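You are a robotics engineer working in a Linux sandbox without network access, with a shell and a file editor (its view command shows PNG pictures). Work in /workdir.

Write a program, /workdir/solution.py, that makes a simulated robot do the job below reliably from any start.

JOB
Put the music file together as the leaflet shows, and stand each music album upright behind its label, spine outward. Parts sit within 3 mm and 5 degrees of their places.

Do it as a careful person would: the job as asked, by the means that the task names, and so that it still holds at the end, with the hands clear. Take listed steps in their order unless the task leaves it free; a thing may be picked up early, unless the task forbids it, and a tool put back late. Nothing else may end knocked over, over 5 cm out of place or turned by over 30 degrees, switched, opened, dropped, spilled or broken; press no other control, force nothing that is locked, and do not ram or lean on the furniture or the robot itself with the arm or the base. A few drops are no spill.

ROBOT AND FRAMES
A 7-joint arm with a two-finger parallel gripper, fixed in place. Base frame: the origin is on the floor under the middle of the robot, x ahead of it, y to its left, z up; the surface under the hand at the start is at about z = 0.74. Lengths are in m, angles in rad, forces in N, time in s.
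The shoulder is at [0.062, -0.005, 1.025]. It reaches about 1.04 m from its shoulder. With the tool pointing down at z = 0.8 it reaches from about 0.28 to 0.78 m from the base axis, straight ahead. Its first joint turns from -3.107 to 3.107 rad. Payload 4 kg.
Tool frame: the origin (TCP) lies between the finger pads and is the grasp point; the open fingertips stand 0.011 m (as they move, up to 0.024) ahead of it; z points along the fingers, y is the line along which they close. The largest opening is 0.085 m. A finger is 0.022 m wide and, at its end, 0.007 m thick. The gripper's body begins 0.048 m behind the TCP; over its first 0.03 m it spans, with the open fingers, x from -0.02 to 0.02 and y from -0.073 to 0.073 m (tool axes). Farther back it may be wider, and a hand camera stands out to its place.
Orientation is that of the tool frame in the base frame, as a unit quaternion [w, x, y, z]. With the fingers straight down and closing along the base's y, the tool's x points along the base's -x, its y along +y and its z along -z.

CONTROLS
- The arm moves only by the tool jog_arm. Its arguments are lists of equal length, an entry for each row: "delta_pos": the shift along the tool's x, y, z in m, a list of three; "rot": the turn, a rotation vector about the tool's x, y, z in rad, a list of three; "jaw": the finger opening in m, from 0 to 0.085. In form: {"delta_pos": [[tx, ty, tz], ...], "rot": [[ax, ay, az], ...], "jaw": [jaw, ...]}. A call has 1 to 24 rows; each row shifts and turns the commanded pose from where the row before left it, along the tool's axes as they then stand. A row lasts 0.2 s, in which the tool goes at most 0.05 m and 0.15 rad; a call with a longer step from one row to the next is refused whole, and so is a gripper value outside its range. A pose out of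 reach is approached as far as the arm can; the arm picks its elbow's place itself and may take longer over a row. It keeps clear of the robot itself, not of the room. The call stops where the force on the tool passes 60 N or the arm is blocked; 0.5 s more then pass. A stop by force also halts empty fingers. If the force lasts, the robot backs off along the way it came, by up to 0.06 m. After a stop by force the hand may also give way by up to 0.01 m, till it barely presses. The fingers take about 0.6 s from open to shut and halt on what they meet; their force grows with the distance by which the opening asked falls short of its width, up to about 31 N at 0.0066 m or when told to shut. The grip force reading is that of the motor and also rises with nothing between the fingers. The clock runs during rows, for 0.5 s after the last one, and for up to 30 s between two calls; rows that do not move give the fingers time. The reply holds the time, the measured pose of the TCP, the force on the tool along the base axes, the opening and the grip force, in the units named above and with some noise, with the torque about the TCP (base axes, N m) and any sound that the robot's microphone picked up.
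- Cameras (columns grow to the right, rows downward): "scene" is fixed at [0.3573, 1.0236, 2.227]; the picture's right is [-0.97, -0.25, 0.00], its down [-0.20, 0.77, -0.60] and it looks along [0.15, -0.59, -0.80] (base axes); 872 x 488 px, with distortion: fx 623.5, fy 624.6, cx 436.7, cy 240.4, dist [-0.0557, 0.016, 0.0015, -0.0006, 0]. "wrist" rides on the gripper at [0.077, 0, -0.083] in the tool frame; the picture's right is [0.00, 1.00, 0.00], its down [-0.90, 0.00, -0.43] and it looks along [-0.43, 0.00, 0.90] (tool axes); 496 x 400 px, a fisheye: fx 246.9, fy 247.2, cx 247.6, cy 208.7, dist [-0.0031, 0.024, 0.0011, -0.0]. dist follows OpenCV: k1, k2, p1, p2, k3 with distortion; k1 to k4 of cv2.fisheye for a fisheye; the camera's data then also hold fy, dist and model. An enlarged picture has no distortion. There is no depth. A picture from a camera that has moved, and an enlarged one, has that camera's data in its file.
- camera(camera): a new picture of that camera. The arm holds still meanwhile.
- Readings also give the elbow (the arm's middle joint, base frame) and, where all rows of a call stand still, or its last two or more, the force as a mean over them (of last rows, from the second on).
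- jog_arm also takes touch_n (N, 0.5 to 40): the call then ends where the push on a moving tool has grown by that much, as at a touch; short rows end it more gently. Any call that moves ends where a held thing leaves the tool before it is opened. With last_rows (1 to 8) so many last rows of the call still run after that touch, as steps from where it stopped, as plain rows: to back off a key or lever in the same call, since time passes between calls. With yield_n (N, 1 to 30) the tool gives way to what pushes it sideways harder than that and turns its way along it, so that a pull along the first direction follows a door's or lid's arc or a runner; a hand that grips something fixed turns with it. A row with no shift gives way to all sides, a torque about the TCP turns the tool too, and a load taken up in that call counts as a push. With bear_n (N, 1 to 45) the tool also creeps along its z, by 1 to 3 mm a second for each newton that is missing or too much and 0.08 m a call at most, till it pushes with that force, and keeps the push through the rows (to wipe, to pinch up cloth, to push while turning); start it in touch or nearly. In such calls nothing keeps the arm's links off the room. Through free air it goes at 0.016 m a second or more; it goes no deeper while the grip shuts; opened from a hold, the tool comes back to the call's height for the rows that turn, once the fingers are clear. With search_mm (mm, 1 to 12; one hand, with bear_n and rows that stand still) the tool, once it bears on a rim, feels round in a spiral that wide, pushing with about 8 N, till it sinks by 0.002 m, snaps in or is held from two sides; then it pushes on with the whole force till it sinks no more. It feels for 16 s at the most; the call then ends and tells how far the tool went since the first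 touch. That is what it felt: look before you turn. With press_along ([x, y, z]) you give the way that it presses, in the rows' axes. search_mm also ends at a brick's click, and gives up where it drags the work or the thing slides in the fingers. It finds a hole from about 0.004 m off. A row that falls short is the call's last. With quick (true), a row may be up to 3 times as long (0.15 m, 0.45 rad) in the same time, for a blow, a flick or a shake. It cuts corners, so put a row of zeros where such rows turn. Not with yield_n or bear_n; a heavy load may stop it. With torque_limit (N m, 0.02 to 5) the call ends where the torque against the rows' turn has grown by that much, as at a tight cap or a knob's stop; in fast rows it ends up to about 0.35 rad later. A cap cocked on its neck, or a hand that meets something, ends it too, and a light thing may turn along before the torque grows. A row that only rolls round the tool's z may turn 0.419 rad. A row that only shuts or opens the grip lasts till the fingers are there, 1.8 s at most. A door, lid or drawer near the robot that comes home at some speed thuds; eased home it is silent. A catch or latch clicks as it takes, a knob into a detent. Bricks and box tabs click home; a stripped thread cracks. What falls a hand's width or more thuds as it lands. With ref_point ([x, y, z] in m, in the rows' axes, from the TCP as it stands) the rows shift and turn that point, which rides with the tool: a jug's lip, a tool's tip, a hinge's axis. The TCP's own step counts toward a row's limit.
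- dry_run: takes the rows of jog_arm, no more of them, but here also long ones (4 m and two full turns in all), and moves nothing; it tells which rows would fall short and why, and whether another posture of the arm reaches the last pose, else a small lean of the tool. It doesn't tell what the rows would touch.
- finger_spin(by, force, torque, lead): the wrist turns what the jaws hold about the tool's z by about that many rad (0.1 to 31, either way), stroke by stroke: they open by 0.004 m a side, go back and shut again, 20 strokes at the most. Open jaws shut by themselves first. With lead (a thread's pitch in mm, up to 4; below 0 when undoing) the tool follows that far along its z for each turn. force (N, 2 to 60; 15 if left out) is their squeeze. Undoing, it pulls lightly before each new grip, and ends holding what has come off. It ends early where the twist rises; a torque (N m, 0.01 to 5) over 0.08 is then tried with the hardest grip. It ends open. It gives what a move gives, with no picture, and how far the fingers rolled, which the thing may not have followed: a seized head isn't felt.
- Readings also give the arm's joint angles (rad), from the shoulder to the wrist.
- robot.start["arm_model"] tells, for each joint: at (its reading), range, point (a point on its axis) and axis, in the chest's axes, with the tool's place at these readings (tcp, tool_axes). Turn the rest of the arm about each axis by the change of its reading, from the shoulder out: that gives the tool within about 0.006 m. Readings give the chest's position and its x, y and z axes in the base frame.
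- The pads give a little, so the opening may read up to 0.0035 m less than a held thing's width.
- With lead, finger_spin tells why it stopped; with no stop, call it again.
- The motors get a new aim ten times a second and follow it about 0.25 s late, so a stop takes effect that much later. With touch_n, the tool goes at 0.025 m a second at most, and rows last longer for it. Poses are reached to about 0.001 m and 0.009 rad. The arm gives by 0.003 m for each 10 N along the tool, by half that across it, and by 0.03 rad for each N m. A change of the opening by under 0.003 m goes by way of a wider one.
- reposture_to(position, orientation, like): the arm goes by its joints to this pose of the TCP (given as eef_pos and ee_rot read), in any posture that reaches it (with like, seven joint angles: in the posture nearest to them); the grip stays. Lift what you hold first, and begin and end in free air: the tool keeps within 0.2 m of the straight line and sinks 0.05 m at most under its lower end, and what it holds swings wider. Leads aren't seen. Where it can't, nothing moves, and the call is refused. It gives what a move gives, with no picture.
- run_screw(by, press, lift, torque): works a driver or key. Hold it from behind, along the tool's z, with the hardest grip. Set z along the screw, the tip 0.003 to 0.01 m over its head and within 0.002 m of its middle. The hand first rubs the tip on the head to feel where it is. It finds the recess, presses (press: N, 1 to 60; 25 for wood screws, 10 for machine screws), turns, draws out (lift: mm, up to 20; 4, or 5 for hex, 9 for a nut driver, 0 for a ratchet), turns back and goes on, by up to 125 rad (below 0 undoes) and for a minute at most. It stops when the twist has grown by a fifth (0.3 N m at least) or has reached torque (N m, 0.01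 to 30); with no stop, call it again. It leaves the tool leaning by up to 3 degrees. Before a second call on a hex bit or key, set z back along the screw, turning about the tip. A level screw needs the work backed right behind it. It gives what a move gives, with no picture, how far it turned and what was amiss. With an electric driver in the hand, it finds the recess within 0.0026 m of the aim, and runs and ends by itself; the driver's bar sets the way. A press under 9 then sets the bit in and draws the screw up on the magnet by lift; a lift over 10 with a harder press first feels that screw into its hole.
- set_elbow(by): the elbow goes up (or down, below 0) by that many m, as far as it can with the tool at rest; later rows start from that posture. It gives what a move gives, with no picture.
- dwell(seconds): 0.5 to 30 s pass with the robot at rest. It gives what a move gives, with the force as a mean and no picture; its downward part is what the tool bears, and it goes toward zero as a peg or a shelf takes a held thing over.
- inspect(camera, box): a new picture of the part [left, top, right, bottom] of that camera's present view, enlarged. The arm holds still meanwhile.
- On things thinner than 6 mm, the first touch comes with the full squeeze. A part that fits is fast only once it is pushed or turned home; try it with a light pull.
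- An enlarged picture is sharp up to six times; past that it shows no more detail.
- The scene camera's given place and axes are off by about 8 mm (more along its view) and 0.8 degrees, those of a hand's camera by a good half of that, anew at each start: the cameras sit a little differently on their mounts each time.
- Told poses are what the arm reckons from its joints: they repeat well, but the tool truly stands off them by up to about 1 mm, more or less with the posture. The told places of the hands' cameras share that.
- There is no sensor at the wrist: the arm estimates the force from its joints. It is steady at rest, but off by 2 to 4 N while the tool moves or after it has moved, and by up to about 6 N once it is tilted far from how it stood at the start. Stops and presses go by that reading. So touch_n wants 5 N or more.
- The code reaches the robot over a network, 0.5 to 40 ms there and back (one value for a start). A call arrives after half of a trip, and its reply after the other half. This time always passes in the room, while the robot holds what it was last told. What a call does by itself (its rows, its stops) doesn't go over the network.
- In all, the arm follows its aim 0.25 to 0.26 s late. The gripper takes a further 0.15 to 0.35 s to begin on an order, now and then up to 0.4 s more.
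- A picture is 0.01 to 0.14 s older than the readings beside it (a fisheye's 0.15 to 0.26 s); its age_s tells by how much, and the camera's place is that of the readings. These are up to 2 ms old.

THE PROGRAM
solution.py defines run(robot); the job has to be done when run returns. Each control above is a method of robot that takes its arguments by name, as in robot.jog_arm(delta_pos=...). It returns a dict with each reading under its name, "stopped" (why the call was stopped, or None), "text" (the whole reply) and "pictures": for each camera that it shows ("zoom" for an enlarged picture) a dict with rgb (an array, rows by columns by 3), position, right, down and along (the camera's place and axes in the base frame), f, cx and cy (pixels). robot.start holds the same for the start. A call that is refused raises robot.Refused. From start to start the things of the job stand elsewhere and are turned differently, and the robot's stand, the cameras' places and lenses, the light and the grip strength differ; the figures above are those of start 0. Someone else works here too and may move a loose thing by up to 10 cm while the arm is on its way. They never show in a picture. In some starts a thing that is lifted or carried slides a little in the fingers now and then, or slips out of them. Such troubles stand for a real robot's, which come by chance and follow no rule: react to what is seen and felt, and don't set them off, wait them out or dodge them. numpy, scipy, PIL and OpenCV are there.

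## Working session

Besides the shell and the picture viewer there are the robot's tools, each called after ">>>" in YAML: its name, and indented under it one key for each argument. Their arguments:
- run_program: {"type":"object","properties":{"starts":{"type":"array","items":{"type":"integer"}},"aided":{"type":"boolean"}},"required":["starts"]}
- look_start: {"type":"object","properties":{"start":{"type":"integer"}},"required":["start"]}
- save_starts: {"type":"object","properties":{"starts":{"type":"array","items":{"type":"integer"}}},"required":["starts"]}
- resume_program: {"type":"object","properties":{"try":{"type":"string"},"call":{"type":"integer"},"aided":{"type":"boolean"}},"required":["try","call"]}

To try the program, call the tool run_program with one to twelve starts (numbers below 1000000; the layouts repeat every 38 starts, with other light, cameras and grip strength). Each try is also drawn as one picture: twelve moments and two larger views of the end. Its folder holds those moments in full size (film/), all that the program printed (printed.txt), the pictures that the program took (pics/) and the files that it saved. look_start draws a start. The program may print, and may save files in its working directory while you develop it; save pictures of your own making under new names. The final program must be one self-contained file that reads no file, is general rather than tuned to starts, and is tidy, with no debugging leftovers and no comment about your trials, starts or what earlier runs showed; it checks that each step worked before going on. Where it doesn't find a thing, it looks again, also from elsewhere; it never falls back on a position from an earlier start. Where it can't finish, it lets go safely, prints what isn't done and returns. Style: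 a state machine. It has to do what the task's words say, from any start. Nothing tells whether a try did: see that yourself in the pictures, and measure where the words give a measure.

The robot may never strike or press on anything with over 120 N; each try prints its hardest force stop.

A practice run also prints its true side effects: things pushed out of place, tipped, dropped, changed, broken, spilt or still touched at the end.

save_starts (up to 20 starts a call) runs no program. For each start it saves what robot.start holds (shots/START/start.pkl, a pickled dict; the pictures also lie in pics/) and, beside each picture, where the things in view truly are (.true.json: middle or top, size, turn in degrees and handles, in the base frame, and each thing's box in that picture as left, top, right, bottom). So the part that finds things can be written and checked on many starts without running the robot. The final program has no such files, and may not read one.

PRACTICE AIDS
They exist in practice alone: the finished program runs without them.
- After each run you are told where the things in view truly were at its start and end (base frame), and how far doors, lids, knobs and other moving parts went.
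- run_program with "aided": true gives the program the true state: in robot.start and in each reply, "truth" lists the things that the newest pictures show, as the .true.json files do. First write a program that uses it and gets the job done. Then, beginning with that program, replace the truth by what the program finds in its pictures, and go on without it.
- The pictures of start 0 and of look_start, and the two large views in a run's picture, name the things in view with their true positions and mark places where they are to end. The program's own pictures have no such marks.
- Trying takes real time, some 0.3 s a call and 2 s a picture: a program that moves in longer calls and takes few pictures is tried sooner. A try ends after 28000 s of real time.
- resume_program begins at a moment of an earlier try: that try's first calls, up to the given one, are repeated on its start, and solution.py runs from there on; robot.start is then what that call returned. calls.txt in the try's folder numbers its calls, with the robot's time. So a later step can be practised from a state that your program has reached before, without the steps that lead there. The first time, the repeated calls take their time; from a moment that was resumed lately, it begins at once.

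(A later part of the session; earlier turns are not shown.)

```bash
cd /workdir; cat dev/s/c_vision.py
```

```text
# ---------------------------------------------------------------- seeing

CAMERA_MOUNT = shift(77, 0, -83) @ pitch(-25.5) @ yaw(90)


def crosses(origin, targets, boxes):
    """For each target, whether the way to it from the origin runs through one of the boxes."""
    rays = targets - origin
    rays = np.where(abs(rays) < 1e-9, 1e-9, rays)[:, None]
    first, second = (boxes[:, 0] + 0.2 - origin) / rays, (boxes[:, 1] - 0.2 - origin) / rays
    enter, leave = np.minimum(first, second).max(2), np.maximum(first, second).min(2)
    return ((enter < leave) & (enter < 1) & (leave > 0)).any(1)


class View:
    """A picture of the hand camera. lens holds the error of its mount and focal length."""

    def __init__(self, picture, opening, lens, balance):
        self.image = cv2.GaussianBlur(np.float32(picture["rgb"] * balance), (0, 0), 0.7)
        axes = np.array([picture["right"], picture["down"], picture["along"]]).T
        self.told = frame(Rotation.from_matrix(axes).as_matrix(),
                          np.multiply(picture["position"], 1000))
        self.tool = self.told @ inv(CAMERA_MOUNT)
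        self.focal = np.array([picture["f"], picture.get("fy", picture["f"])])
        self.centre = np.array([picture["cx"], picture["cy"]])
        self.fisheye = np.r_[1, picture["dist"]] if picture.get("model") == "fisheye" else None
        self.lens = lens
        half = opening / 2
        self.hand = np.array([[(-13, half - 0.5, -25), (13, half + 14, 26)],
                              [(-13, -half - 14, -25), (13, 0.5 - half, 26)],
                              [(-21, half - 0.5, -45), (21, half + 36, -17)],
                              [(-21, -half - 36, -45), (21, 0.5 - half, -17)],
                              [(-22, -76, -160), (22, 76, -46)]])

    def camera(self, lens=None):
        return self.told @ twist(self.lens if lens is None else lens)

    def project(self, points, lens=None):
        lens = self.lens if lens is None else lens
        local = apply(inv(self.camera(lens)), points)
        if self.fisheye is None:
            scale = 1 / np.maximum(local[..., 2], 1e-3)
        else:
            radius = np.hypot(local[..., 0], local[..., 1]) + 1e-9
            angle = np.arctan2(radius, local[..., 2])
            scale = angle * np.polyval(self.fisheye[::-1], angle ** 2) / radius
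        return self.centre + local[..., :2] * scale[..., None] * self.focal * (1 + lens[6] / 100)

    def contains(self, pixels, margin=4):
        size = np.array(self.image.shape[1::-1])
        return ((pixels > margin) & (pixels < size - 1 - margin)).all(-1)

    def shows(self, points, solids=()):
        """Which points lie in the picture, behind neither the hand nor a (shape, pose) solid."""
        clear = self.contains(self.project(points))
        eye = self.camera()[:3, 3]
        for boxes, pose in [(self.hand, self.tool)] + [(s.boxes, p) for s, p in solids]:
            clear &= ~crosses(apply(inv(pose), eye), apply(inv(pose), points), boxes)
        return clear

    def sample(self, pixels):
        rows_columns = [pixels[..., 1], pixels[..., 0]]
        return np.stack([map_coordinates(self.image[..., channel], rows_columns, order=1,
                                         mode="nearest") for channel in range(3)], -1)


def likeness(rgb, colour):
    """From 0 to 1, how much pixels have the named colour."""
    hsv = cv2.cvtColor(np.float32(rgb).reshape(-1, 1, 3), cv2.COLOR_RGB2HSV)
    hue, saturation, value = np.moveaxis(hsv.reshape(np.shape(rgb)), -1, 0)
    middle, spread, palest, deepest = COLOURS[colour]
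    off = abs((hue - middle + 180) % 360 - 180) / spread
    return (np.clip(3 - 2 * off, 0, 1) * np.clip((value - 18) / 14, 0, 1)
            * np.clip(1 + np.minimum(saturation - palest, deepest - saturation) / 0.1, 0, 1))


class Scan:
    """Scores a shape at every shift within the plane of a pose, for several turns about its z."""

    def __init__(self, shape, pose, views, span, turns, step, colour=None, solids=()):
        self.pose, self.views, self.step, self.colour = pose, views, step, colour
        self.turns, self.solids, self.layers = turns, solids, {}
        self.span = np.ceil(np.divide(span, step)).astype(int)
        outline = np.r_[shape.points, shape.painted, shape.bare]
        rim = np.max([abs(apply(yaw(turn), outline)[:, :2]).max(0) for turn in turns], 0)
        self.rim = (rim / step).astype(int) + 2
        self.scores = np.array([np.float32(self.score(shape, yaw(turn))) for turn in turns])
        self.layers.clear()

    def places(self, span, height):
        xs, ys = np.mgrid[-span[0]:span[0] + 1, -span[1]:span[1] + 1] * self.step
        return apply(self.pose, np.stack([xs, ys, np.full(xs.shape, height)], -1))

    def layer(self, height):
        """The pictures laid onto a plane: edge strength in eight directions, then the colour."""
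        height = round(height / self.step) * self.step
        if height in self.layers:
            return self.layers[height]
        points = self.places(self.span + self.rim, height)
        size, coarse = points.shape[:2], points[::4, ::4]
        edges, paint = np.zeros((8, *size), np.float32), np.ones(size, np.float32)
        seen = np.zeros(size, np.float32)
        for view in self.views:
            rays = coarse - view.camera()[:3, 3]
            shown = view.shows(coarse.reshape(-1, 3), self.solids).reshape(coarse.shape[:2])
            shown &= norm(rays[..., :2], axis=2) < -1.3 * rays[..., 2]
            if not shown.any():
                continue
            shown = shown.repeat(4, 0).repeat(4, 1)[:size[0], :size[1]]
            flat = cv2.remap(view.image, np.float32(view.project(points)), None, cv2.INTER_LINEAR)
            dx, dy = np.gradient(cv2.GaussianBlur(flat, (0, 0), 0.6), axis=(0, 1))
            xx, xy, yy = (dx * dx).sum(2), (dx * dy).sum(2), (dy * dy).sum(2)
            steep = [np.sqrt(np.maximum(xx * c * c + 2 * xy * c * s + yy * s * s, 0))
                     for c, s in np.float32([(np.cos(a), np.sin(a)) for a in np.arange(8) * np.pi / 8])]
            for k in range(8):
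                edges[k] += shown * np.maximum(steep[k] - steep[k - 4], 0) / (steep[k] + 8)
            if self.colour:
                paint = np.where(shown, np.minimum(paint, likeness(flat, self.colour)), paint)
            seen += shown
        lacking = np.maximum(min(2, len(self.views)) - seen, 0)
        self.layers[height] = np.float16(np.r_[edges + 0.15 * lacking, [paint * seen]] / (seen + lacking))
        return self.layers[height]

    def mean(self, points, channels):
        total = np.zeros(2 * self.span + 1, np.float32)
        for point, channel in zip(points, channels):
            x, y = self.rim + np.round(point[:2] / self.step).astype(int)
            total += self.layer(point[2])[channel, x:x + total.shape[0], y:y + total.shape[1]]
        return total / max(1, len(points))

    def score(self, shape, turn):
        """High only where the edges on all sides show, and the colour fills the shape alone."""
        points, inward = apply(turn, shape.points), apply(turn, shape.inward)
        directions = np.round(np.arctan2(inward[:, 1], inward[:, 0]) * 8 / np.pi).astype(int) % 8
        sides = [np.equal(shape.groups, group) for group in sorted(set(shape.groups))]
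        score = np.exp(np.average([np.log(self.mean(points[side], directions[side]) + 0.05)
                                   for side in sides], 0, [side.sum() ** 0.5 for side in sides]))
        if self.colour:
            paint = self.mean(apply(turn, shape.painted), itertools.repeat(8))
            spill = self.mean(apply(turn, shape.bare), itertools.repeat(8))
            score = score * (0.1 + 0.9 * paint) * (1 - 0.7 * spill)
        return score

    def best(self, taken=()):
        """The best (pose, score) that keeps off the footprints of some (shape, pose) solids."""
        places, scores = self.places(self.span, 0), self.scores
        for shape, pose in taken:
            near = abs(apply(inv(pose), places)[..., :2]) < shape.size[:2] / 2 + 12
            scores = scores * ~near.all(2)
        k, i, j = np.unravel_index(scores.argmax(), scores.shape)
        return frame(self.pose[:3, :3], places[i, j]) @ yaw(self.turns[k]), float(scores[k, i, j])


class Matches:
    """The edges that a view shows within some mm of where a shape's edges are expected."""

    def __init__(self, shape, pose, view, radius, solids=()):
        points = apply(pose, shape.points)
        index = np.flatnonzero(view.shows(points, [(shape, pose), *solids]))
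        self.view, self.expected = view, len(index)
        pixels = view.project(points[index])
        along = view.project(apply(pose, (shape.points + 0.1 * shape.along)[index])) - pixels
        inward = view.project(apply(pose, (shape.points + 0.1 * shape.inward)[index])) - pixels
        along /= norm(along, axis=1, keepdims=True) + 1e-12
        normal = along[:, ::-1] * (-1, 1)
        normal *= np.where((inward * normal).sum(1) < 0, -1, 1)[:, None]
        self.scale = view.focal[0] / norm(points - view.camera()[:3, 3], axis=1).mean()
        extent = max(2.0, radius * self.scale)
        offsets = np.arange(-extent - 1.5, extent + 1.51, 0.5)
        across = pixels[:, None] + normal[:, None] * offsets[:, None]
        profile = np.mean([view.sample(across + k * along[:, None]) for k in (-1.5, 0, 1.5)], 0)
        slope, offsets = (profile[:, 4:] - profile[:, :-4]) / 2, offsets[3:-3]
        slope = slope.mean(2) if shape.pale else norm(slope, axis=2) / np.sqrt(3)
        before, top, after = slope[:, :-2], slope[:, 1:-1], slope[:, 2:]
        peaks = top * (top >= np.maximum(before, after)) * np.exp(-0.5 * (offsets / extent) ** 2)
        peak = peaks.argmax(1)
        before, top, after = (part[np.arange(len(peak)), peak] for part in (before, top, after))
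        found = peaks.max(1) > 1.5
        offset = offsets[peak] + (before - after) / np.minimum(before - 2 * top + after, -1e-6) / 4
        self.index, self.normal = index[found], normal[found]
        self.points = shape.points[self.index]
        self.pixels = (pixels + normal * offset[:, None])[found]
        self.weight = np.minimum(top[found] / 8, 1)

    def misses(self, pose, lens=None):
        """How far the edges found lie from those of the shape at this pose, in mm."""
        pixels = self.view.project(apply(pose, self.points), lens)
        return ((pixels - self.pixels) * self.normal).sum(1) / self.scale

    def tolerance(self):
        return max(0.25, 0.45 / self.scale)


def robust_solve(misses, weights, values, sigmas):
    """Gauss-Newton with Cauchy weights, and a prior that draws the values toward zero."""
    values, free = np.array(values, float), np.flatnonzero(sigmas)
    prior = np.diag(1 / np.square(np.array(sigmas, float)[free]))
    for _ in range(5):
        now = misses(values)
        slopes = np.array([(misses(values + 0.01 * unit) - now) / 0.01
                           for unit in np.eye(len(values))[free]])
        weighted = slopes * weights / (1 + (now / 2) ** 2)
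        values[free] -= np.linalg.solve(weighted @ slopes.T + prior,
                                        weighted @ now + prior @ values[free])
    return values


def fit(shape, pose, views, sigmas, radii=(1.5, 1.0, 0.7), solids=()):
    """Refine a pose. Also gives the share of the edges in view that are where they should be."""
    values = np.zeros(6)
    for radius in radii:
        sets = [Matches(shape, pose @ twist(values), view, radius, solids) for view in views]

        def misses(values):
            return np.concatenate([m.misses(pose @ twist(values)) / m.tolerance() for m in sets])

        values = robust_solve(misses, np.concatenate([m.weight for m in sets]), values, sigmas)
    support = (abs(misses(values)) < 2.5).sum() / max(12, sum(m.expected for m in sets))
    return pose @ twist(values), support


def calibrate(views, poses, lens):
    """Find the camera's error from views of the file and its pose in each. Gives the true pose."""
    sigmas = np.r_[4, 4, 8, 0.7, 0.7, 0.7, 0.3, 9, 9, 9, 0, 0, 2, [0.3] * 3 * len(views)]
    values = np.r_[lens, np.zeros(len(sigmas) - 7)]
    start = shift(*poses[0][:3, 3]) @ yaw(heading(poses[0]))

    def placed(values):
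        return [shift(*play) @ start @ twist(values[7:13]) for play in values[13:].reshape(-1, 3)]

    def misses(values):
        return np.concatenate([m.misses(pose, values[:7]) / m.tolerance()
                               for m, pose in zip(sets, placed(values))])

    for radius in (1.0, 1.0, 0.7):
        sets = [Matches(FILE, pose, view, radius) for view, pose in zip(views, poses)]
        for _ in range(2):
            values = robust_solve(misses, np.concatenate([m.weight for m in sets]) / 4, values, sigmas)
        lens[:], poses = values[:7], placed(values)
    support = (abs(misses(values)) < 2.5).sum() / max(1, sum(m.expected for m in sets))
    return start @ twist(values[7:13]), support


def end_evidence(shape, pose, view, drops, end, back, colour):
    """For each drop below the pose, how clearly the part's edge runs up to this end and stops."""
    def pixels(offset):
        return view.project(apply(pose, np.add(end, offset)) - drops[:, None] * (0, 0, 1))

    def colours(steps, side):
        return view.sample(tip[:, None] + back[:, None] * steps[:, None] + across[:, None] * side)

    def contrast(a, b):
        difference = norm(a - b, axis=-1)
        return difference / (difference + 20)

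    def stripe(steps):
        half = shape.size[1] / 2
        sides = [np.max([contrast(colours(steps, side * inner), colours(steps, side * (half + 1.3)))
                         for inner in (0, half - 0.5)], 0) for side in (-1, 1)]
        return (np.minimum(*sides) * (likeness(colours(steps, 0), colour) if colour else 1)).mean(1)

    tip = pixels((0, 0, 0))
    across, back = pixels((0, 1, 0)) - tip, pixels(back) - tip
    back /= norm(back, axis=1, keepdims=True)
    near, far = np.linspace(0.4, 1.4, 4), np.linspace(1.5, 6, 6)
    stops = [np.maximum(stripe(steps) - stripe(-steps) + 0.15, 0)
             for steps in (part * norm(across, axis=1).mean() for part in (near, far))]
    cut = np.mean([contrast(colours(np.array([2.0]), side), colours(np.array([-2.0]), side))[:, 0]
                   for side in np.array([-0.2, 0, 0.2]) * shape.size[1]], 0)
    return cut * np.sqrt(stops[0] * stops[1]) * view.contains(tip)


def plate_cue(shape, pose, view, drops, colour):
    """For each drop, how clearly a plate's top edge ends where its far corner would be."""
    evidence = end_evidence(shape, pose, view, drops, shape.ends[0], (-1, 0, 0), None)
    return (evidence + maximum_filter1d(evidence, 13)) / 2


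def label_cue(shape, pose, view, drops, colour):
    """For each drop, how clearly a label's lit face lies between its shaded top and its foot."""
    blur = 1.3      # the step in brightness shows this much too high
    points = apply(pose, shape.size * (0.5, 0, 1)) - (drops[:, None] - blur) * (0, 0, 1)
    tip = view.project(points)
    across, down = (view.project(points + way) - tip for way in (pose[:3, 1], (0, 0, -1)))
    down *= (norm(across, axis=1) / norm(down, axis=1))[:, None]
    face, top = (view.sample(tip[:, None] + side * down[:, None] * np.linspace(0.4, 2, 6)[:, None])
                 for side in (1, -1))
    lit, shaded = face.max(2).mean(1), top.max(2).mean(1)
    head = likeness(face, colour).mean(1) * np.maximum(lit - shaded, 0) / (lit + 10)
    foot = end_evidence(shape, pose, view, drops, shape.ends[0], (0, 0, 1), colour)
    return head * (0.3 + maximum_filter1d(foot, 41))


def album_cue(shape, pose, view, drops, colour):
    """For each drop, how well the width at which an album's top face would show fits its edges."""
    length, width, top = shape.size
    x, _, height = apply(inv(pose), view.camera()[:3, 3]) - (0, 0, top)
    xs, ys = np.linspace(18, min(length / 2 - 10, x + 22), 24), np.arange(-13, 13, 0.1)
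    points = np.stack(np.broadcast_arrays(xs[:, None], ys, top), -1)
    middles = np.arange(-2.5, 2.6, 0.05)[:, None]
    half = (width - 0.2) / 2 * height / (height + drops)
    best = np.zeros(len(drops))
    for turn in np.arange(-1, 1.1, 0.25):
        colours = view.sample(view.project(apply(pose @ yaw(turn), points)))
        slope = np.quantile(norm(colours[:, 4:] - colours[:, :-4], axis=2), 0.25, 0)
        left, right = (np.interp(middles + side * half, ys[2:-2], slope / (slope + 100))
                       for side in (-1, 1))
        best = np.maximum(best, np.sqrt(left * right).max(0))
    return best


def read_order(view, beyond):
    """The albums' colours from left to right in the leaflet's largest drawing, or None."""
    rows, columns = np.indices(view.image.shape[:2])
    rays = np.dstack([(np.dstack([columns, rows]) - view.centre) / view.focal, np.ones(rows.shape)])
    camera = inv(beyond) @ view.camera()
    rays = rays @ camera[:3, :3].T
    ahead = camera[0, 3] + rays[..., 0] * camera[2, 3] / np.maximum(-rays[..., 2], 1e-3) > 0
    masks = {colour: np.float32((likeness(view.image, colour) > 0.5) & ahead) for colour in ALBUM_COLOURS}
    window = int(view.focal[0] * 0.15)
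    paper = np.float32(view.image.min(2) > 0.7 * view.image.max(2))
    amount = np.min([cv2.blur(mask, (window, window)) for mask in masks.values()], 0)
    amount *= cv2.blur(paper, (2 * window, 2 * window)) > 0.5
    if amount.max() < 0.01:
        return None
    row, column = np.unravel_index(cv2.blur(amount, (window // 2, window // 2)).argmax(), rows.shape)
    near = np.hypot(rows - row, columns - column) < 0.75 * window
    middles = {}
    for colour, mask in masks.items():
        count, _, stats, centres = cv2.connectedComponentsWithStats(np.uint8(mask * near))
        if count < 2:
            return None
        middles[colour] = centres[1 + stats[1:, cv2.CC_STAT_AREA].argmax(), 0]
    gaps = np.diff(sorted(middles.values()))
    return sorted(middles, key=middles.get) if gaps.min() > 0.4 * np.median(gaps) else None


class Eye:
    """Takes the hand camera's pictures."""

    def __init__(self, robot, arm):
        self.robot, self.arm = robot, arm
        self.lens, self.balance = np.zeros(7), np.ones(3)
        self.first = self.view(robot.start["pictures"]["wrist"])

    def view(self, picture):
        return View(picture, self.arm.opening, self.lens, self.balance)

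    def wide(self):
        return self.view(self.robot.camera(camera="wrist")["pictures"]["wrist"])

    def close(self, points):
        """An enlarged picture of the part of the view that holds these points."""
        pixels = self.first.project(apply(self.first.tool @ inv(self.arm.aim), points))
        size = np.array(self.first.image.shape[1::-1])
        low, high = np.clip(pixels.min(0) - 12, 0, size), np.clip(pixels.max(0) + 12, 0, size)
        half = np.clip((high - low).max(), 100, 300) / 2
        middle = np.clip((low + high) / 2, half, size - half)
        box = [int(value) for value in np.r_[middle - half, middle + half]]
        return self.view(self.robot.inspect(camera="wrist", box=box)["pictures"]["zoom"])
```

```bash
cd /workdir; cat dev/s/d_arm.py
```

```text
# ---------------------------------------------------------------- moving

class Trouble(Exception):
    """A step did not work out."""


class Blocked(Trouble):
    """The hand or the held part met something."""


class Dropped(Trouble):
    """The held part has left the fingers."""


class Slid(Trouble):
    """The held part no longer hangs in the fingers as it has to."""


class Stuck(Trouble):
    """The held part does not go into its place, and may have turned in the fingers."""


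class Unseen(Trouble):
    """A thing does not show where it was looked for."""


class Arm:
    """Moves the tool through poses and keeps the latest readings."""

    FARTHEST, NEAREST = 722.0, 270.0

    def __init__(self, robot):
        self.robot = robot
        model = robot.start["arm_model"]
        chest = frame(np.transpose(robot.start["chest axes"]),
                      np.multiply(robot.start["chest position"], 1000))
        self.zero, self.limits = np.array(model["at"]), np.array(model["range"])
        self.pivots = apply(chest, np.multiply(model["point"], 1000))
        self.axes = np.array(model["axis"]) @ chest[:3, :3].T
        self.axes /= norm(self.axes, axis=1, keepdims=True)
        self.home = chest @ frame(Rotation.from_matrix(np.transpose(model["tool_axes"])).as_matrix(),
                                  np.multiply(model["tcp"], 1000))
        self.shoulder, self.wrist = self.pivots[1], apply(inv(self.home), self.pivots[5])
        self.jaw, self.holding = 85.0, False
        self.read(robot.start)
        self.aim = self.pose

    def read(self, reply):
        w, x, y, z = reply["ee_rot"]
        self.pose = frame(Rotation.from_quat([x, y, z, w]).as_matrix(),
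                          np.multiply(reply["eef_pos"], 1000))
        self.force = np.array(reply.get("mean force", reply["contact_force"]))
        self.opening = reply["gripper_width"] * 1000
        self.joints = np.array(reply["joint angles"])
        return reply

    def level(self):
        """Whether the fingers point ahead rather than down."""
        return self.aim[2, 2] > -0.5

    def stretch(self, pose):
        return norm(apply(pose, self.wrist) - self.shoulder)

    def reachable(self, pose):
        """The pose, drawn back where it is too far for the arm and raised where it is too near."""
        for _ in range(200):
            if self.stretch(pose) > self.FARTHEST:
                pose = shift(x=-2) @ pose
            elif self.stretch(pose) < self.NEAREST:
                pose = shift(z=2) @ pose
        return pose

    def forward(self, joints):
        """The tool's pose at these joint angles, and its Jacobian."""
        motion, pivots, axes = np.eye(4), [], []
        for pivot, axis, angle in zip(self.pivots, self.axes, joints - self.zero):
            pivots.append(apply(motion, pivot))
            axes.append(motion[:3, :3] @ axis)
            motion = motion @ twist(np.r_[pivot, np.degrees(axis * angle)]) @ shift(*-pivot)
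        pose = motion @ self.home
        return pose, np.r_[np.cross(axes, pose[:3, 3] - pivots).T / 300, np.transpose(axes)]

    def posture(self, goal):
        """Joint angles for a pose, with the elbow on top and the forearm hardly rolled."""
        x, y, _ = apply(goal, self.wrist) - self.shoulder
        lean = np.arccos(-goal[2, 2])
        joints = np.array([np.arctan2(y, x), 0.3, 0, 1.5, 0, 1.4 - 1.5 * lean, 0])
        for count in range(60):
            pose, jacobian = self.forward(joints)
            error = np.r_[(goal[:3, 3] - pose[:3, 3]) / 300, np.radians(untwist(goal @ inv(pose))[3:])]
            solver = jacobian.T @ inv(jacobian @ jacobian.T + 1e-3 * np.eye(6))
            elbow = -np.eye(7)[2] * joints[2] * (count < 45)
            change = solver @ error + (np.eye(7) - solver @ jacobian) @ elbow
            joints = np.clip(joints + change / max(1, abs(change).max() / 0.3), *self.limits.T)
        return joints

    def swing(self, goal):
        """Go through free air by the joints, ending in a well-defined posture."""
        x, y, z, w = Rotation.from_matrix(goal[:3, :3]).as_quat()
        try:
            reply = self.robot.reposture_to(position=(goal[:3, 3] / 1000).tolist(),
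                                            orientation=[w, x, y, z],
                                            like=self.posture(goal).tolist())
        except self.robot.Refused:
            self.move(goal)
        else:
            self.settle(self.read(reply), goal)

    def move(self, *goals, step=45.0, turn=8.0, rest=2, touch=None):
        """Go along straight lines, by at most step and turn in each row, then rest some rows."""
        poses = [self.aim]
        for goal in goals:
            start = poses[-1]
            line, arc = goal[:3, 3] - start[:3, 3], untwist(inv(start) @ goal) * (0, 0, 0, 1, 1, 1)
            count = int(max(1, np.ceil(norm(line) / step - 1e-6), np.ceil(norm(arc) / turn - 1e-6)))
            poses += [shift(*line * k / count) @ start @ twist(arc * k / count)
                      for k in range(1, count + 1)]
        poses += poses[-1:] * rest
        for first in range(0, len(poses) - 1, 24):
            batch = poses[first:first + 25]
            rows = np.array([untwist(inv(a) @ b) for a, b in zip(batch, batch[1:])])
            reply = self.robot.jog_arm(delta_pos=(rows[:, :3] / 1000).tolist(),
                                       rot=np.radians(rows[:, 3:]).tolist(),
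                                       jaw=[self.jaw / 1000] * len(rows),
                                       **({"touch_n": touch} if touch else {}))
            self.settle(self.read(reply), batch[-1])

    def settle(self, reply, goal):
        arrived = not reply["stopped"] and distance(self.pose, goal) < 8
        self.aim = goal if arrived else self.pose
        if self.holding and (self.opening < 1.2 or "left the tool" in (reply["stopped"] or "")):
            self.holding = False
            raise Dropped("the part left the fingers")
        if not arrived:
            raise Blocked(reply["stopped"] or "the arm fell short")

    def grip(self, opening):
        self.jaw, self.holding = opening, False
        self.move(self.aim, rest=0)

    def rise(self, height, **options):
        """Go straight up to a height of the tool, drawing back as the arm's reach demands."""
        way = height - self.aim[2, 3]
        if way > 0.5:
            shares = np.linspace(0, 1, 2 + int(way / 45))[1:]
            self.move(*(self.reachable(shift(z=way * share) @ self.aim) for share in shares), **options)
```

```bash
cd /workdir; sed -n 1,330p dev/s/e_job.py
```

```text
# ---------------------------------------------------------------- the job

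@dataclass(frozen=True, eq=False)
class Kind:
    """How one kind of part is handled."""
    name: str
    shape: Shape
    grip_at: tuple      # x and z of the grasp on the part
    lean: float         # of the fingers at the grasp
    gap: float          # opening that goes round the part
    release: float      # opening that lets go of it in the file
    sunk: float         # how deep it stands in its holder
    most_sag: float     # how far it may slide in the fingers before it is gripped anew
    carried: float      # height of its foot over the mat on the way
    cue: object         # what tells how it hangs in the fingers


MIRROR = Kind("mirror panel", PANEL, (0, 128), 15, 24, 20, 27, 17, 182, plate_cue)
WALL = Kind("divider", DIVIDER, (5, 112), 20, 20, 14, 27, 16, 182, plate_cue)
TAG = Kind("label", LABEL, (0, 58), 0, 20, 11, 15, 12, 100, label_cue)
LYING = Kind("album", ALBUM_LYING, (0, 134), 0, 28, 28, 46, 5, 190, album_cue)
STANDING = Kind("album", ALBUM_STANDING, (0, 201), 20, 36, 19, 46, 13, 250, album_cue)

HOLDER_FLOOR = 6.0      # over the mat
FILE_FLOOR = 12.0
TRAVEL_HEIGHT = 290.0
UPEND = shift(z=74) @ pitch(90) @ shift(z=-105)     # the standing album within the lying one


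@dataclass(eq=False)
class Part:
    kind: Kind
    colour: str
    goal: np.ndarray                # in the file's frame
    pose: np.ndarray = None         # where it was last seen at rest
    home: np.ndarray = None         # where it last stood in its holder
    done: bool = False
    troubles: int = 0

    def name(self):
        return f"{self.colour} {self.kind.name}"

    def paint(self):
        """The colour of its upper edge; the pages at an album's head have none."""
        return None if self.kind is STANDING else self.colour


class State(enum.Enum):
    FIND_FILE = enum.auto()
    CALIBRATE = enum.auto()
    READ_LEAFLET = enum.auto()
    CHOOSE = enum.auto()
    SURVEY = enum.auto()
    LOCATE = enum.auto()
    GRASP = enum.auto()
    STAND_UP = enum.auto()
    CARRY = enum.auto()
    INSERT = enum.auto()
    CHECK = enum.auto()
    PUT_BACK = enum.auto()
    WITHDRAW = enum.auto()
    REVIEW = enum.auto()
    FINISH = enum.auto()
    DONE = enum.auto()


class Job:
    """The state machine. Each state is the method of its name, and gives the next state."""

    MOST_TROUBLES = 9

    def __init__(self, robot):
        self.arm = Arm(robot)
        self.eye = Eye(robot, self.arm)
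        self.file = shift(600, 0, 742)      # until it is found: the middle of the reach
        self.parts, self.part = [], None
        self.held = np.eye(4)               # the held part in the tool's frame
        self.album_slots = []
        self.surveys = self.troubles = self.reviews = 0

    def run(self):
        state = State.FIND_FILE
        while state is not State.DONE:
            try:
                state = getattr(self, state.name.lower())()
            except Trouble as trouble:
                state = self.react(state, trouble)

    def react(self, state, trouble):
        """The state that deals with a step gone wrong."""
        part = self.part
        print(f"{state.name.lower()}{f' ({part.name()})' if part else ''}: {trouble}")
        if state is State.FINISH:
            return State.DONE
        if part is None:
            self.troubles += 1
            if self.troubles > self.MOST_TROUBLES:
                return State.FINISH
            return State.CHOOSE if self.parts else State.FIND_FILE
        part.troubles += 1
        if self.arm.holding:
            if state is State.PUT_BACK and part.troubles > self.MOST_TROUBLES:
                return State.FINISH
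            again = state in (State.CARRY, State.INSERT) and part.troubles % 3
            return State.CARRY if again and not isinstance(trouble, (Slid, Stuck)) else State.PUT_BACK
        if part.troubles > self.MOST_TROUBLES:
            return State.FINISH
        if state is State.CHECK and type(trouble) is Trouble:
            return State.CHECK
        if isinstance(trouble, Unseen):
            part.pose = None
            return State.SURVEY
        if state is State.INSERT:
            part.pose = self.file @ part.goal
        return State.WITHDRAW

    # ---- helpers

    def travel(self, goal, jaw=None):
        """Take the empty hand over everything to a pose."""
        arm, height = self.arm, self.file[2, 3] + TRAVEL_HEIGHT
        arm.rise(height, rest=0)
        arm.swing(arm.reachable(shift(z=max(0, height - goal[2, 3])) @ goal))
        arm.jaw = jaw or arm.jaw
        arm.move(arm.reachable(goal))

    def solids(self, but=None):
        """The parts that may hide something from the camera."""
        known = [part for part in self.parts if part.pose is not None and part is not but]
        solids = [(part.kind.shape, self.file @ part.goal if part.done else part.pose)
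                  for part in known if not (part is self.part and self.arm.holding)]
        if self.arm.holding:
            solids.append((self.part.kind.shape, self.arm.aim @ self.held))
        return solids

    def in_file(self, pose):
        return (abs((inv(self.file) @ pose)[:2, 3]) < 100).all()

    def look_at_file(self):
        return self.eye.close(apply(self.file, FILE.corners()))

    def track_file(self, views):
        """Bring the file's pose up to date; it is loose and may have been moved."""
        solids = self.solids()
        for span, turn, step in ((0, 0, 0), (14, 4, 1.0), (130, 30, 2.0)):
            guess = self.file
            if span > 100:
                views = views + [self.eye.wide()]
                solids = solids[-1:] if self.arm.holding else []
            if span:
                turns = np.arange(-turn, turn + step, step)
                guess, _ = Scan(FILE, guess, views, (span, span), turns, step, solids=solids).best()
            pose, support = fit(FILE, guess, views, (2, 2, 0.3, 0, 0, 1), solids=solids)
            if support > 0.5:
                moved = distance(pose, self.file)
                self.file = pose
                return moved
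        raise Trouble("the file does not show")

    def measure(self, part, span):
        """Look at a part from where the hand is, within a span of where it is thought to be."""
        shape = part.kind.shape
        top = shape.corners()[1::2]
        view = self.eye.close(apply(part.pose, np.r_[top + (*span, 0), top - (*span, 0)]))
        scan = Scan(shape, part.pose, [view], span, np.arange(-6, 6.1, 0.75), 0.5, part.paint())
        pose, score = scan.best(() if self.in_file(part.pose) else self.solids(but=part))
        pose, support = fit(shape, pose, [view], (1, 1, 0, 0, 0, 2), radii=(0.8, 0.6))
        if support < 0.4 or score < 0.22:
            raise Unseen("it is not where it was")
        part.pose = pose

    def sag(self):
        """How far the held part is known to have slid down since it was gripped."""
        return inv(self.held)[2, 3] - self.part.kind.grip_at[1]

    def look_in_hand(self, drops):
        """A view of the held part, and for each drop below its pose how well that fits the view."""
        kind = self.part.kind
        ends = apply(self.arm.aim @ self.held, kind.shape.ends)
        view = self.eye.close([*ends, *(ends - (0, 0, 35)), self.arm.aim[:3, 3]])
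        return view, kind.cue(kind.shape, view.tool @ self.held, view, drops, self.part.colour)

    def find_far_corner(self):
        """While a gripped plate still stands, its far corner tells where it is along its length."""
        drops = np.arange(-14, 14, 0.2)
        view, score = self.look_in_hand(drops)
        if score.max() > 0.15:
            camera = apply(inv(view.tool @ self.held), view.camera()[:3, 3])
            x, _, z = camera - self.part.kind.shape.ends[0]
            drop = drops[score.argmax()]
            self.held = self.held @ shift(x=x * drop / (z + drop))

    def check_hold(self):
        """See how the part hangs. Gives how far it has slid since the last look, None if unclear."""
        if self.arm.level():
            return None
        least = -max(0, self.sag())
        drops = np.arange(least - 7, 45, 0.2)
        view, score = self.look_in_hand(drops)
        score *= np.interp(drops, (least - 4, least - 2.5), (0.5, 1))
        score *= np.interp(abs(drops), (1.5, 2.5, 45), (1, 0.9, 0.7))
        if score.max() < 0.08:
            return None
        sag = drops[score.argmax()]
        pose, _ = fit(self.part.kind.shape, shift(z=-sag) @ view.tool @ self.held, [view],
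                      (0, 0.3, 0, 0, 0, 0.1), radii=(1.0, 0.7))
        self.held = inv(view.tool) @ pose
        return sag

    def require_hold(self):
        if self.check_hold() is None:
            raise Slid("it does not show in the fingers as it should")
        if self.sag() > self.part.kind.most_sag:
            raise Slid("it has slid too far in the fingers")

    def gap(self, part):
        """The opening that goes round a part where it stands."""
        return part.kind.release + 5 if self.in_file(part.pose) else part.kind.gap

    def grasp_pose(self, part):
        """The tool's pose at the grasp, leaning as far as the reach calls for."""
        (x, z), lean = part.kind.grip_at, part.kind.lean
        if part.kind is TAG and self.in_file(part.pose):
            z = max(z, self.file[2, 3] + 113 - part.pose[2, 3])
        while part.kind is LYING and lean < 40 and self.arm.stretch(
                part.pose @ shift(x, 0, z + 55) @ pointing(lean)) > Arm.FARTHEST:
            lean += 1
        return part.pose @ shift(x, 0, z) @ pointing(lean)

    def bring(self, *poses, **options):
        """Move so that the held part goes through these poses."""
        self.arm.move(*(pose @ inv(self.held) for pose in poses), **options)

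    def lift(self):
        """Raise the held part to the height at which it is carried."""
        way = self.file[2, 3] + self.part.kind.carried - (self.arm.aim @ self.held)[2, 3]
        self.arm.rise(self.arm.aim[2, 3] + way, step=15, rest=0)

    def feel_down(self, path, start, end, limit, step=2.0):
        """Lower the part along path(height) in steps, and yield each height at which it bears."""
        self.bring(path(start + 3), path(start), step=20, rest=3)
        free, height = self.arm.force[2], start
        while height > end:
            height = max(end, height - step)
            self.bring(path(height))
            while self.arm.force[2] - free > limit:
                yield height

    def enter(self, path, start, end, across, onward=0, limit=3.0, step=2.0):
        """Lower the part into a slot; where it bears on the rim, slide it to and fro across it."""
        sweeps = [1.5, 2.5, 3.5, 2.0, 3.0]
        for height in self.feel_down(path, start, end, limit, step):
            if not sweeps:
                raise Stuck("it does not go into its slot")
            width = sweeps.pop(0)
            if (self.check_hold() or 0) > 2:
                self.bring(path(height + 3), path(height))
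                continue
            ends = [shift(*across * width * side + onward * width) @ path(height) for side in (1, 1, -1, -1)]
            self.bring(*ends, path(height), step=1.3)

    def lower(self, path, floor):
        """Lower the part within its slot until it bears. Gives how far over the floor it is then."""
        try:
            self.bring(path(floor + 10), touch=12)
            self.bring(path(floor - 8), step=1.5, touch=7)
        except Blocked:
            pass
        return (inv(path(floor)) @ self.arm.pose @ self.held)[2, 3]

    def seat(self, path, floor, slack=3):
        over = self.lower(path, floor)
        if over > slack and over - (self.check_hold() or 0) > slack + 1:
            raise Stuck("it does not go all the way down")

    def set_down(self, pose):
        """Stand the held part in a slot of a holder, from above, and let go."""
        kind = self.part.kind
        droop = 12 if self.arm.level() else 0       # an album hangs askew from a level hand

        def path(height):
            return shift(z=height) @ pose

        self.enter(path, kind.sunk + 9 + droop, kind.sunk - 9, pose[:3, 1], limit=4, step=3)
        self.seat(path, 0, 3 + droop)
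        self.arm.grip(kind.gap)
        self.part.pose = pose

    # ---- getting ready

    def find_file(self):
        views = []
        height = 1130 + 30 * (self.troubles % 3)
        for y in (0, 200, -200):
            self.travel(shift(480 + 40 * (self.troubles % 2), y, height) @ pointing(20))
            views.append(self.eye.wide())
        middle = shift(600, 0, self.file[2, 3])
        self.file, score = Scan(FILE, middle, views, (250, 400), np.arange(-45, 46, 3), 2.5).best()
        if score < 0.22:
            raise Unseen("the file does not show")
        return State.CALIBRATE

    def calibrate(self):
        """Measure how the camera truly sits on the hand, from views of the file all round."""
        views, poses = [], []
        for x, y, z, turn, lean in ((-60, -110, 280, 0, 20), (-40, 0, 250, -70, 15),
                                    (0, 0, 250, 0, 0), (-150, 0, 270, 0, 40),
                                    (-40, 0, 250, 70, 15), (-60, 110, 280, 0, 20)):
            self.travel(self.file @ yaw(turn) @ shift(x, y, z) @ pointing(lean))
            view = self.look_at_file()
            scans = [Scan(FILE, self.file @ shift(z=dz), [view], (15, 15), np.arange(-3, 4, 1.5), 1.25)
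                     for dz in range(-20, 21, 5)]
            guess, _ = max((scan.best() for scan in scans), key=lambda found: found[1])
            pose, support = fit(FILE, guess, [view], (5, 5, 5, 1, 1, 2), radii=(2, 1.5, 1, 1))
            if support > 0.5:
                views.append(view)
                poses.append(pose)
        if len(views) < 5:
            raise Unseen("the file does not show from all sides")
        self.file, support = calibrate(views, poses, self.eye.lens)
        if support < 0.5:
            self.eye.lens[:] = 0
            raise Unseen("the views of the file do not agree")
        white = np.median([view.sample(view.project(apply(self.file, (x, y, FILE_FLOOR))[None]))[0]
                           for view in views for x in (-20, 20) for y in (-25, 25)], 0)
        self.eye.balance = self.eye.balance * white.mean() / white
        return State.READ_LEAFLET

    def read_leaflet(self):
        """Read the order of the labels; two views have to agree on it."""
```

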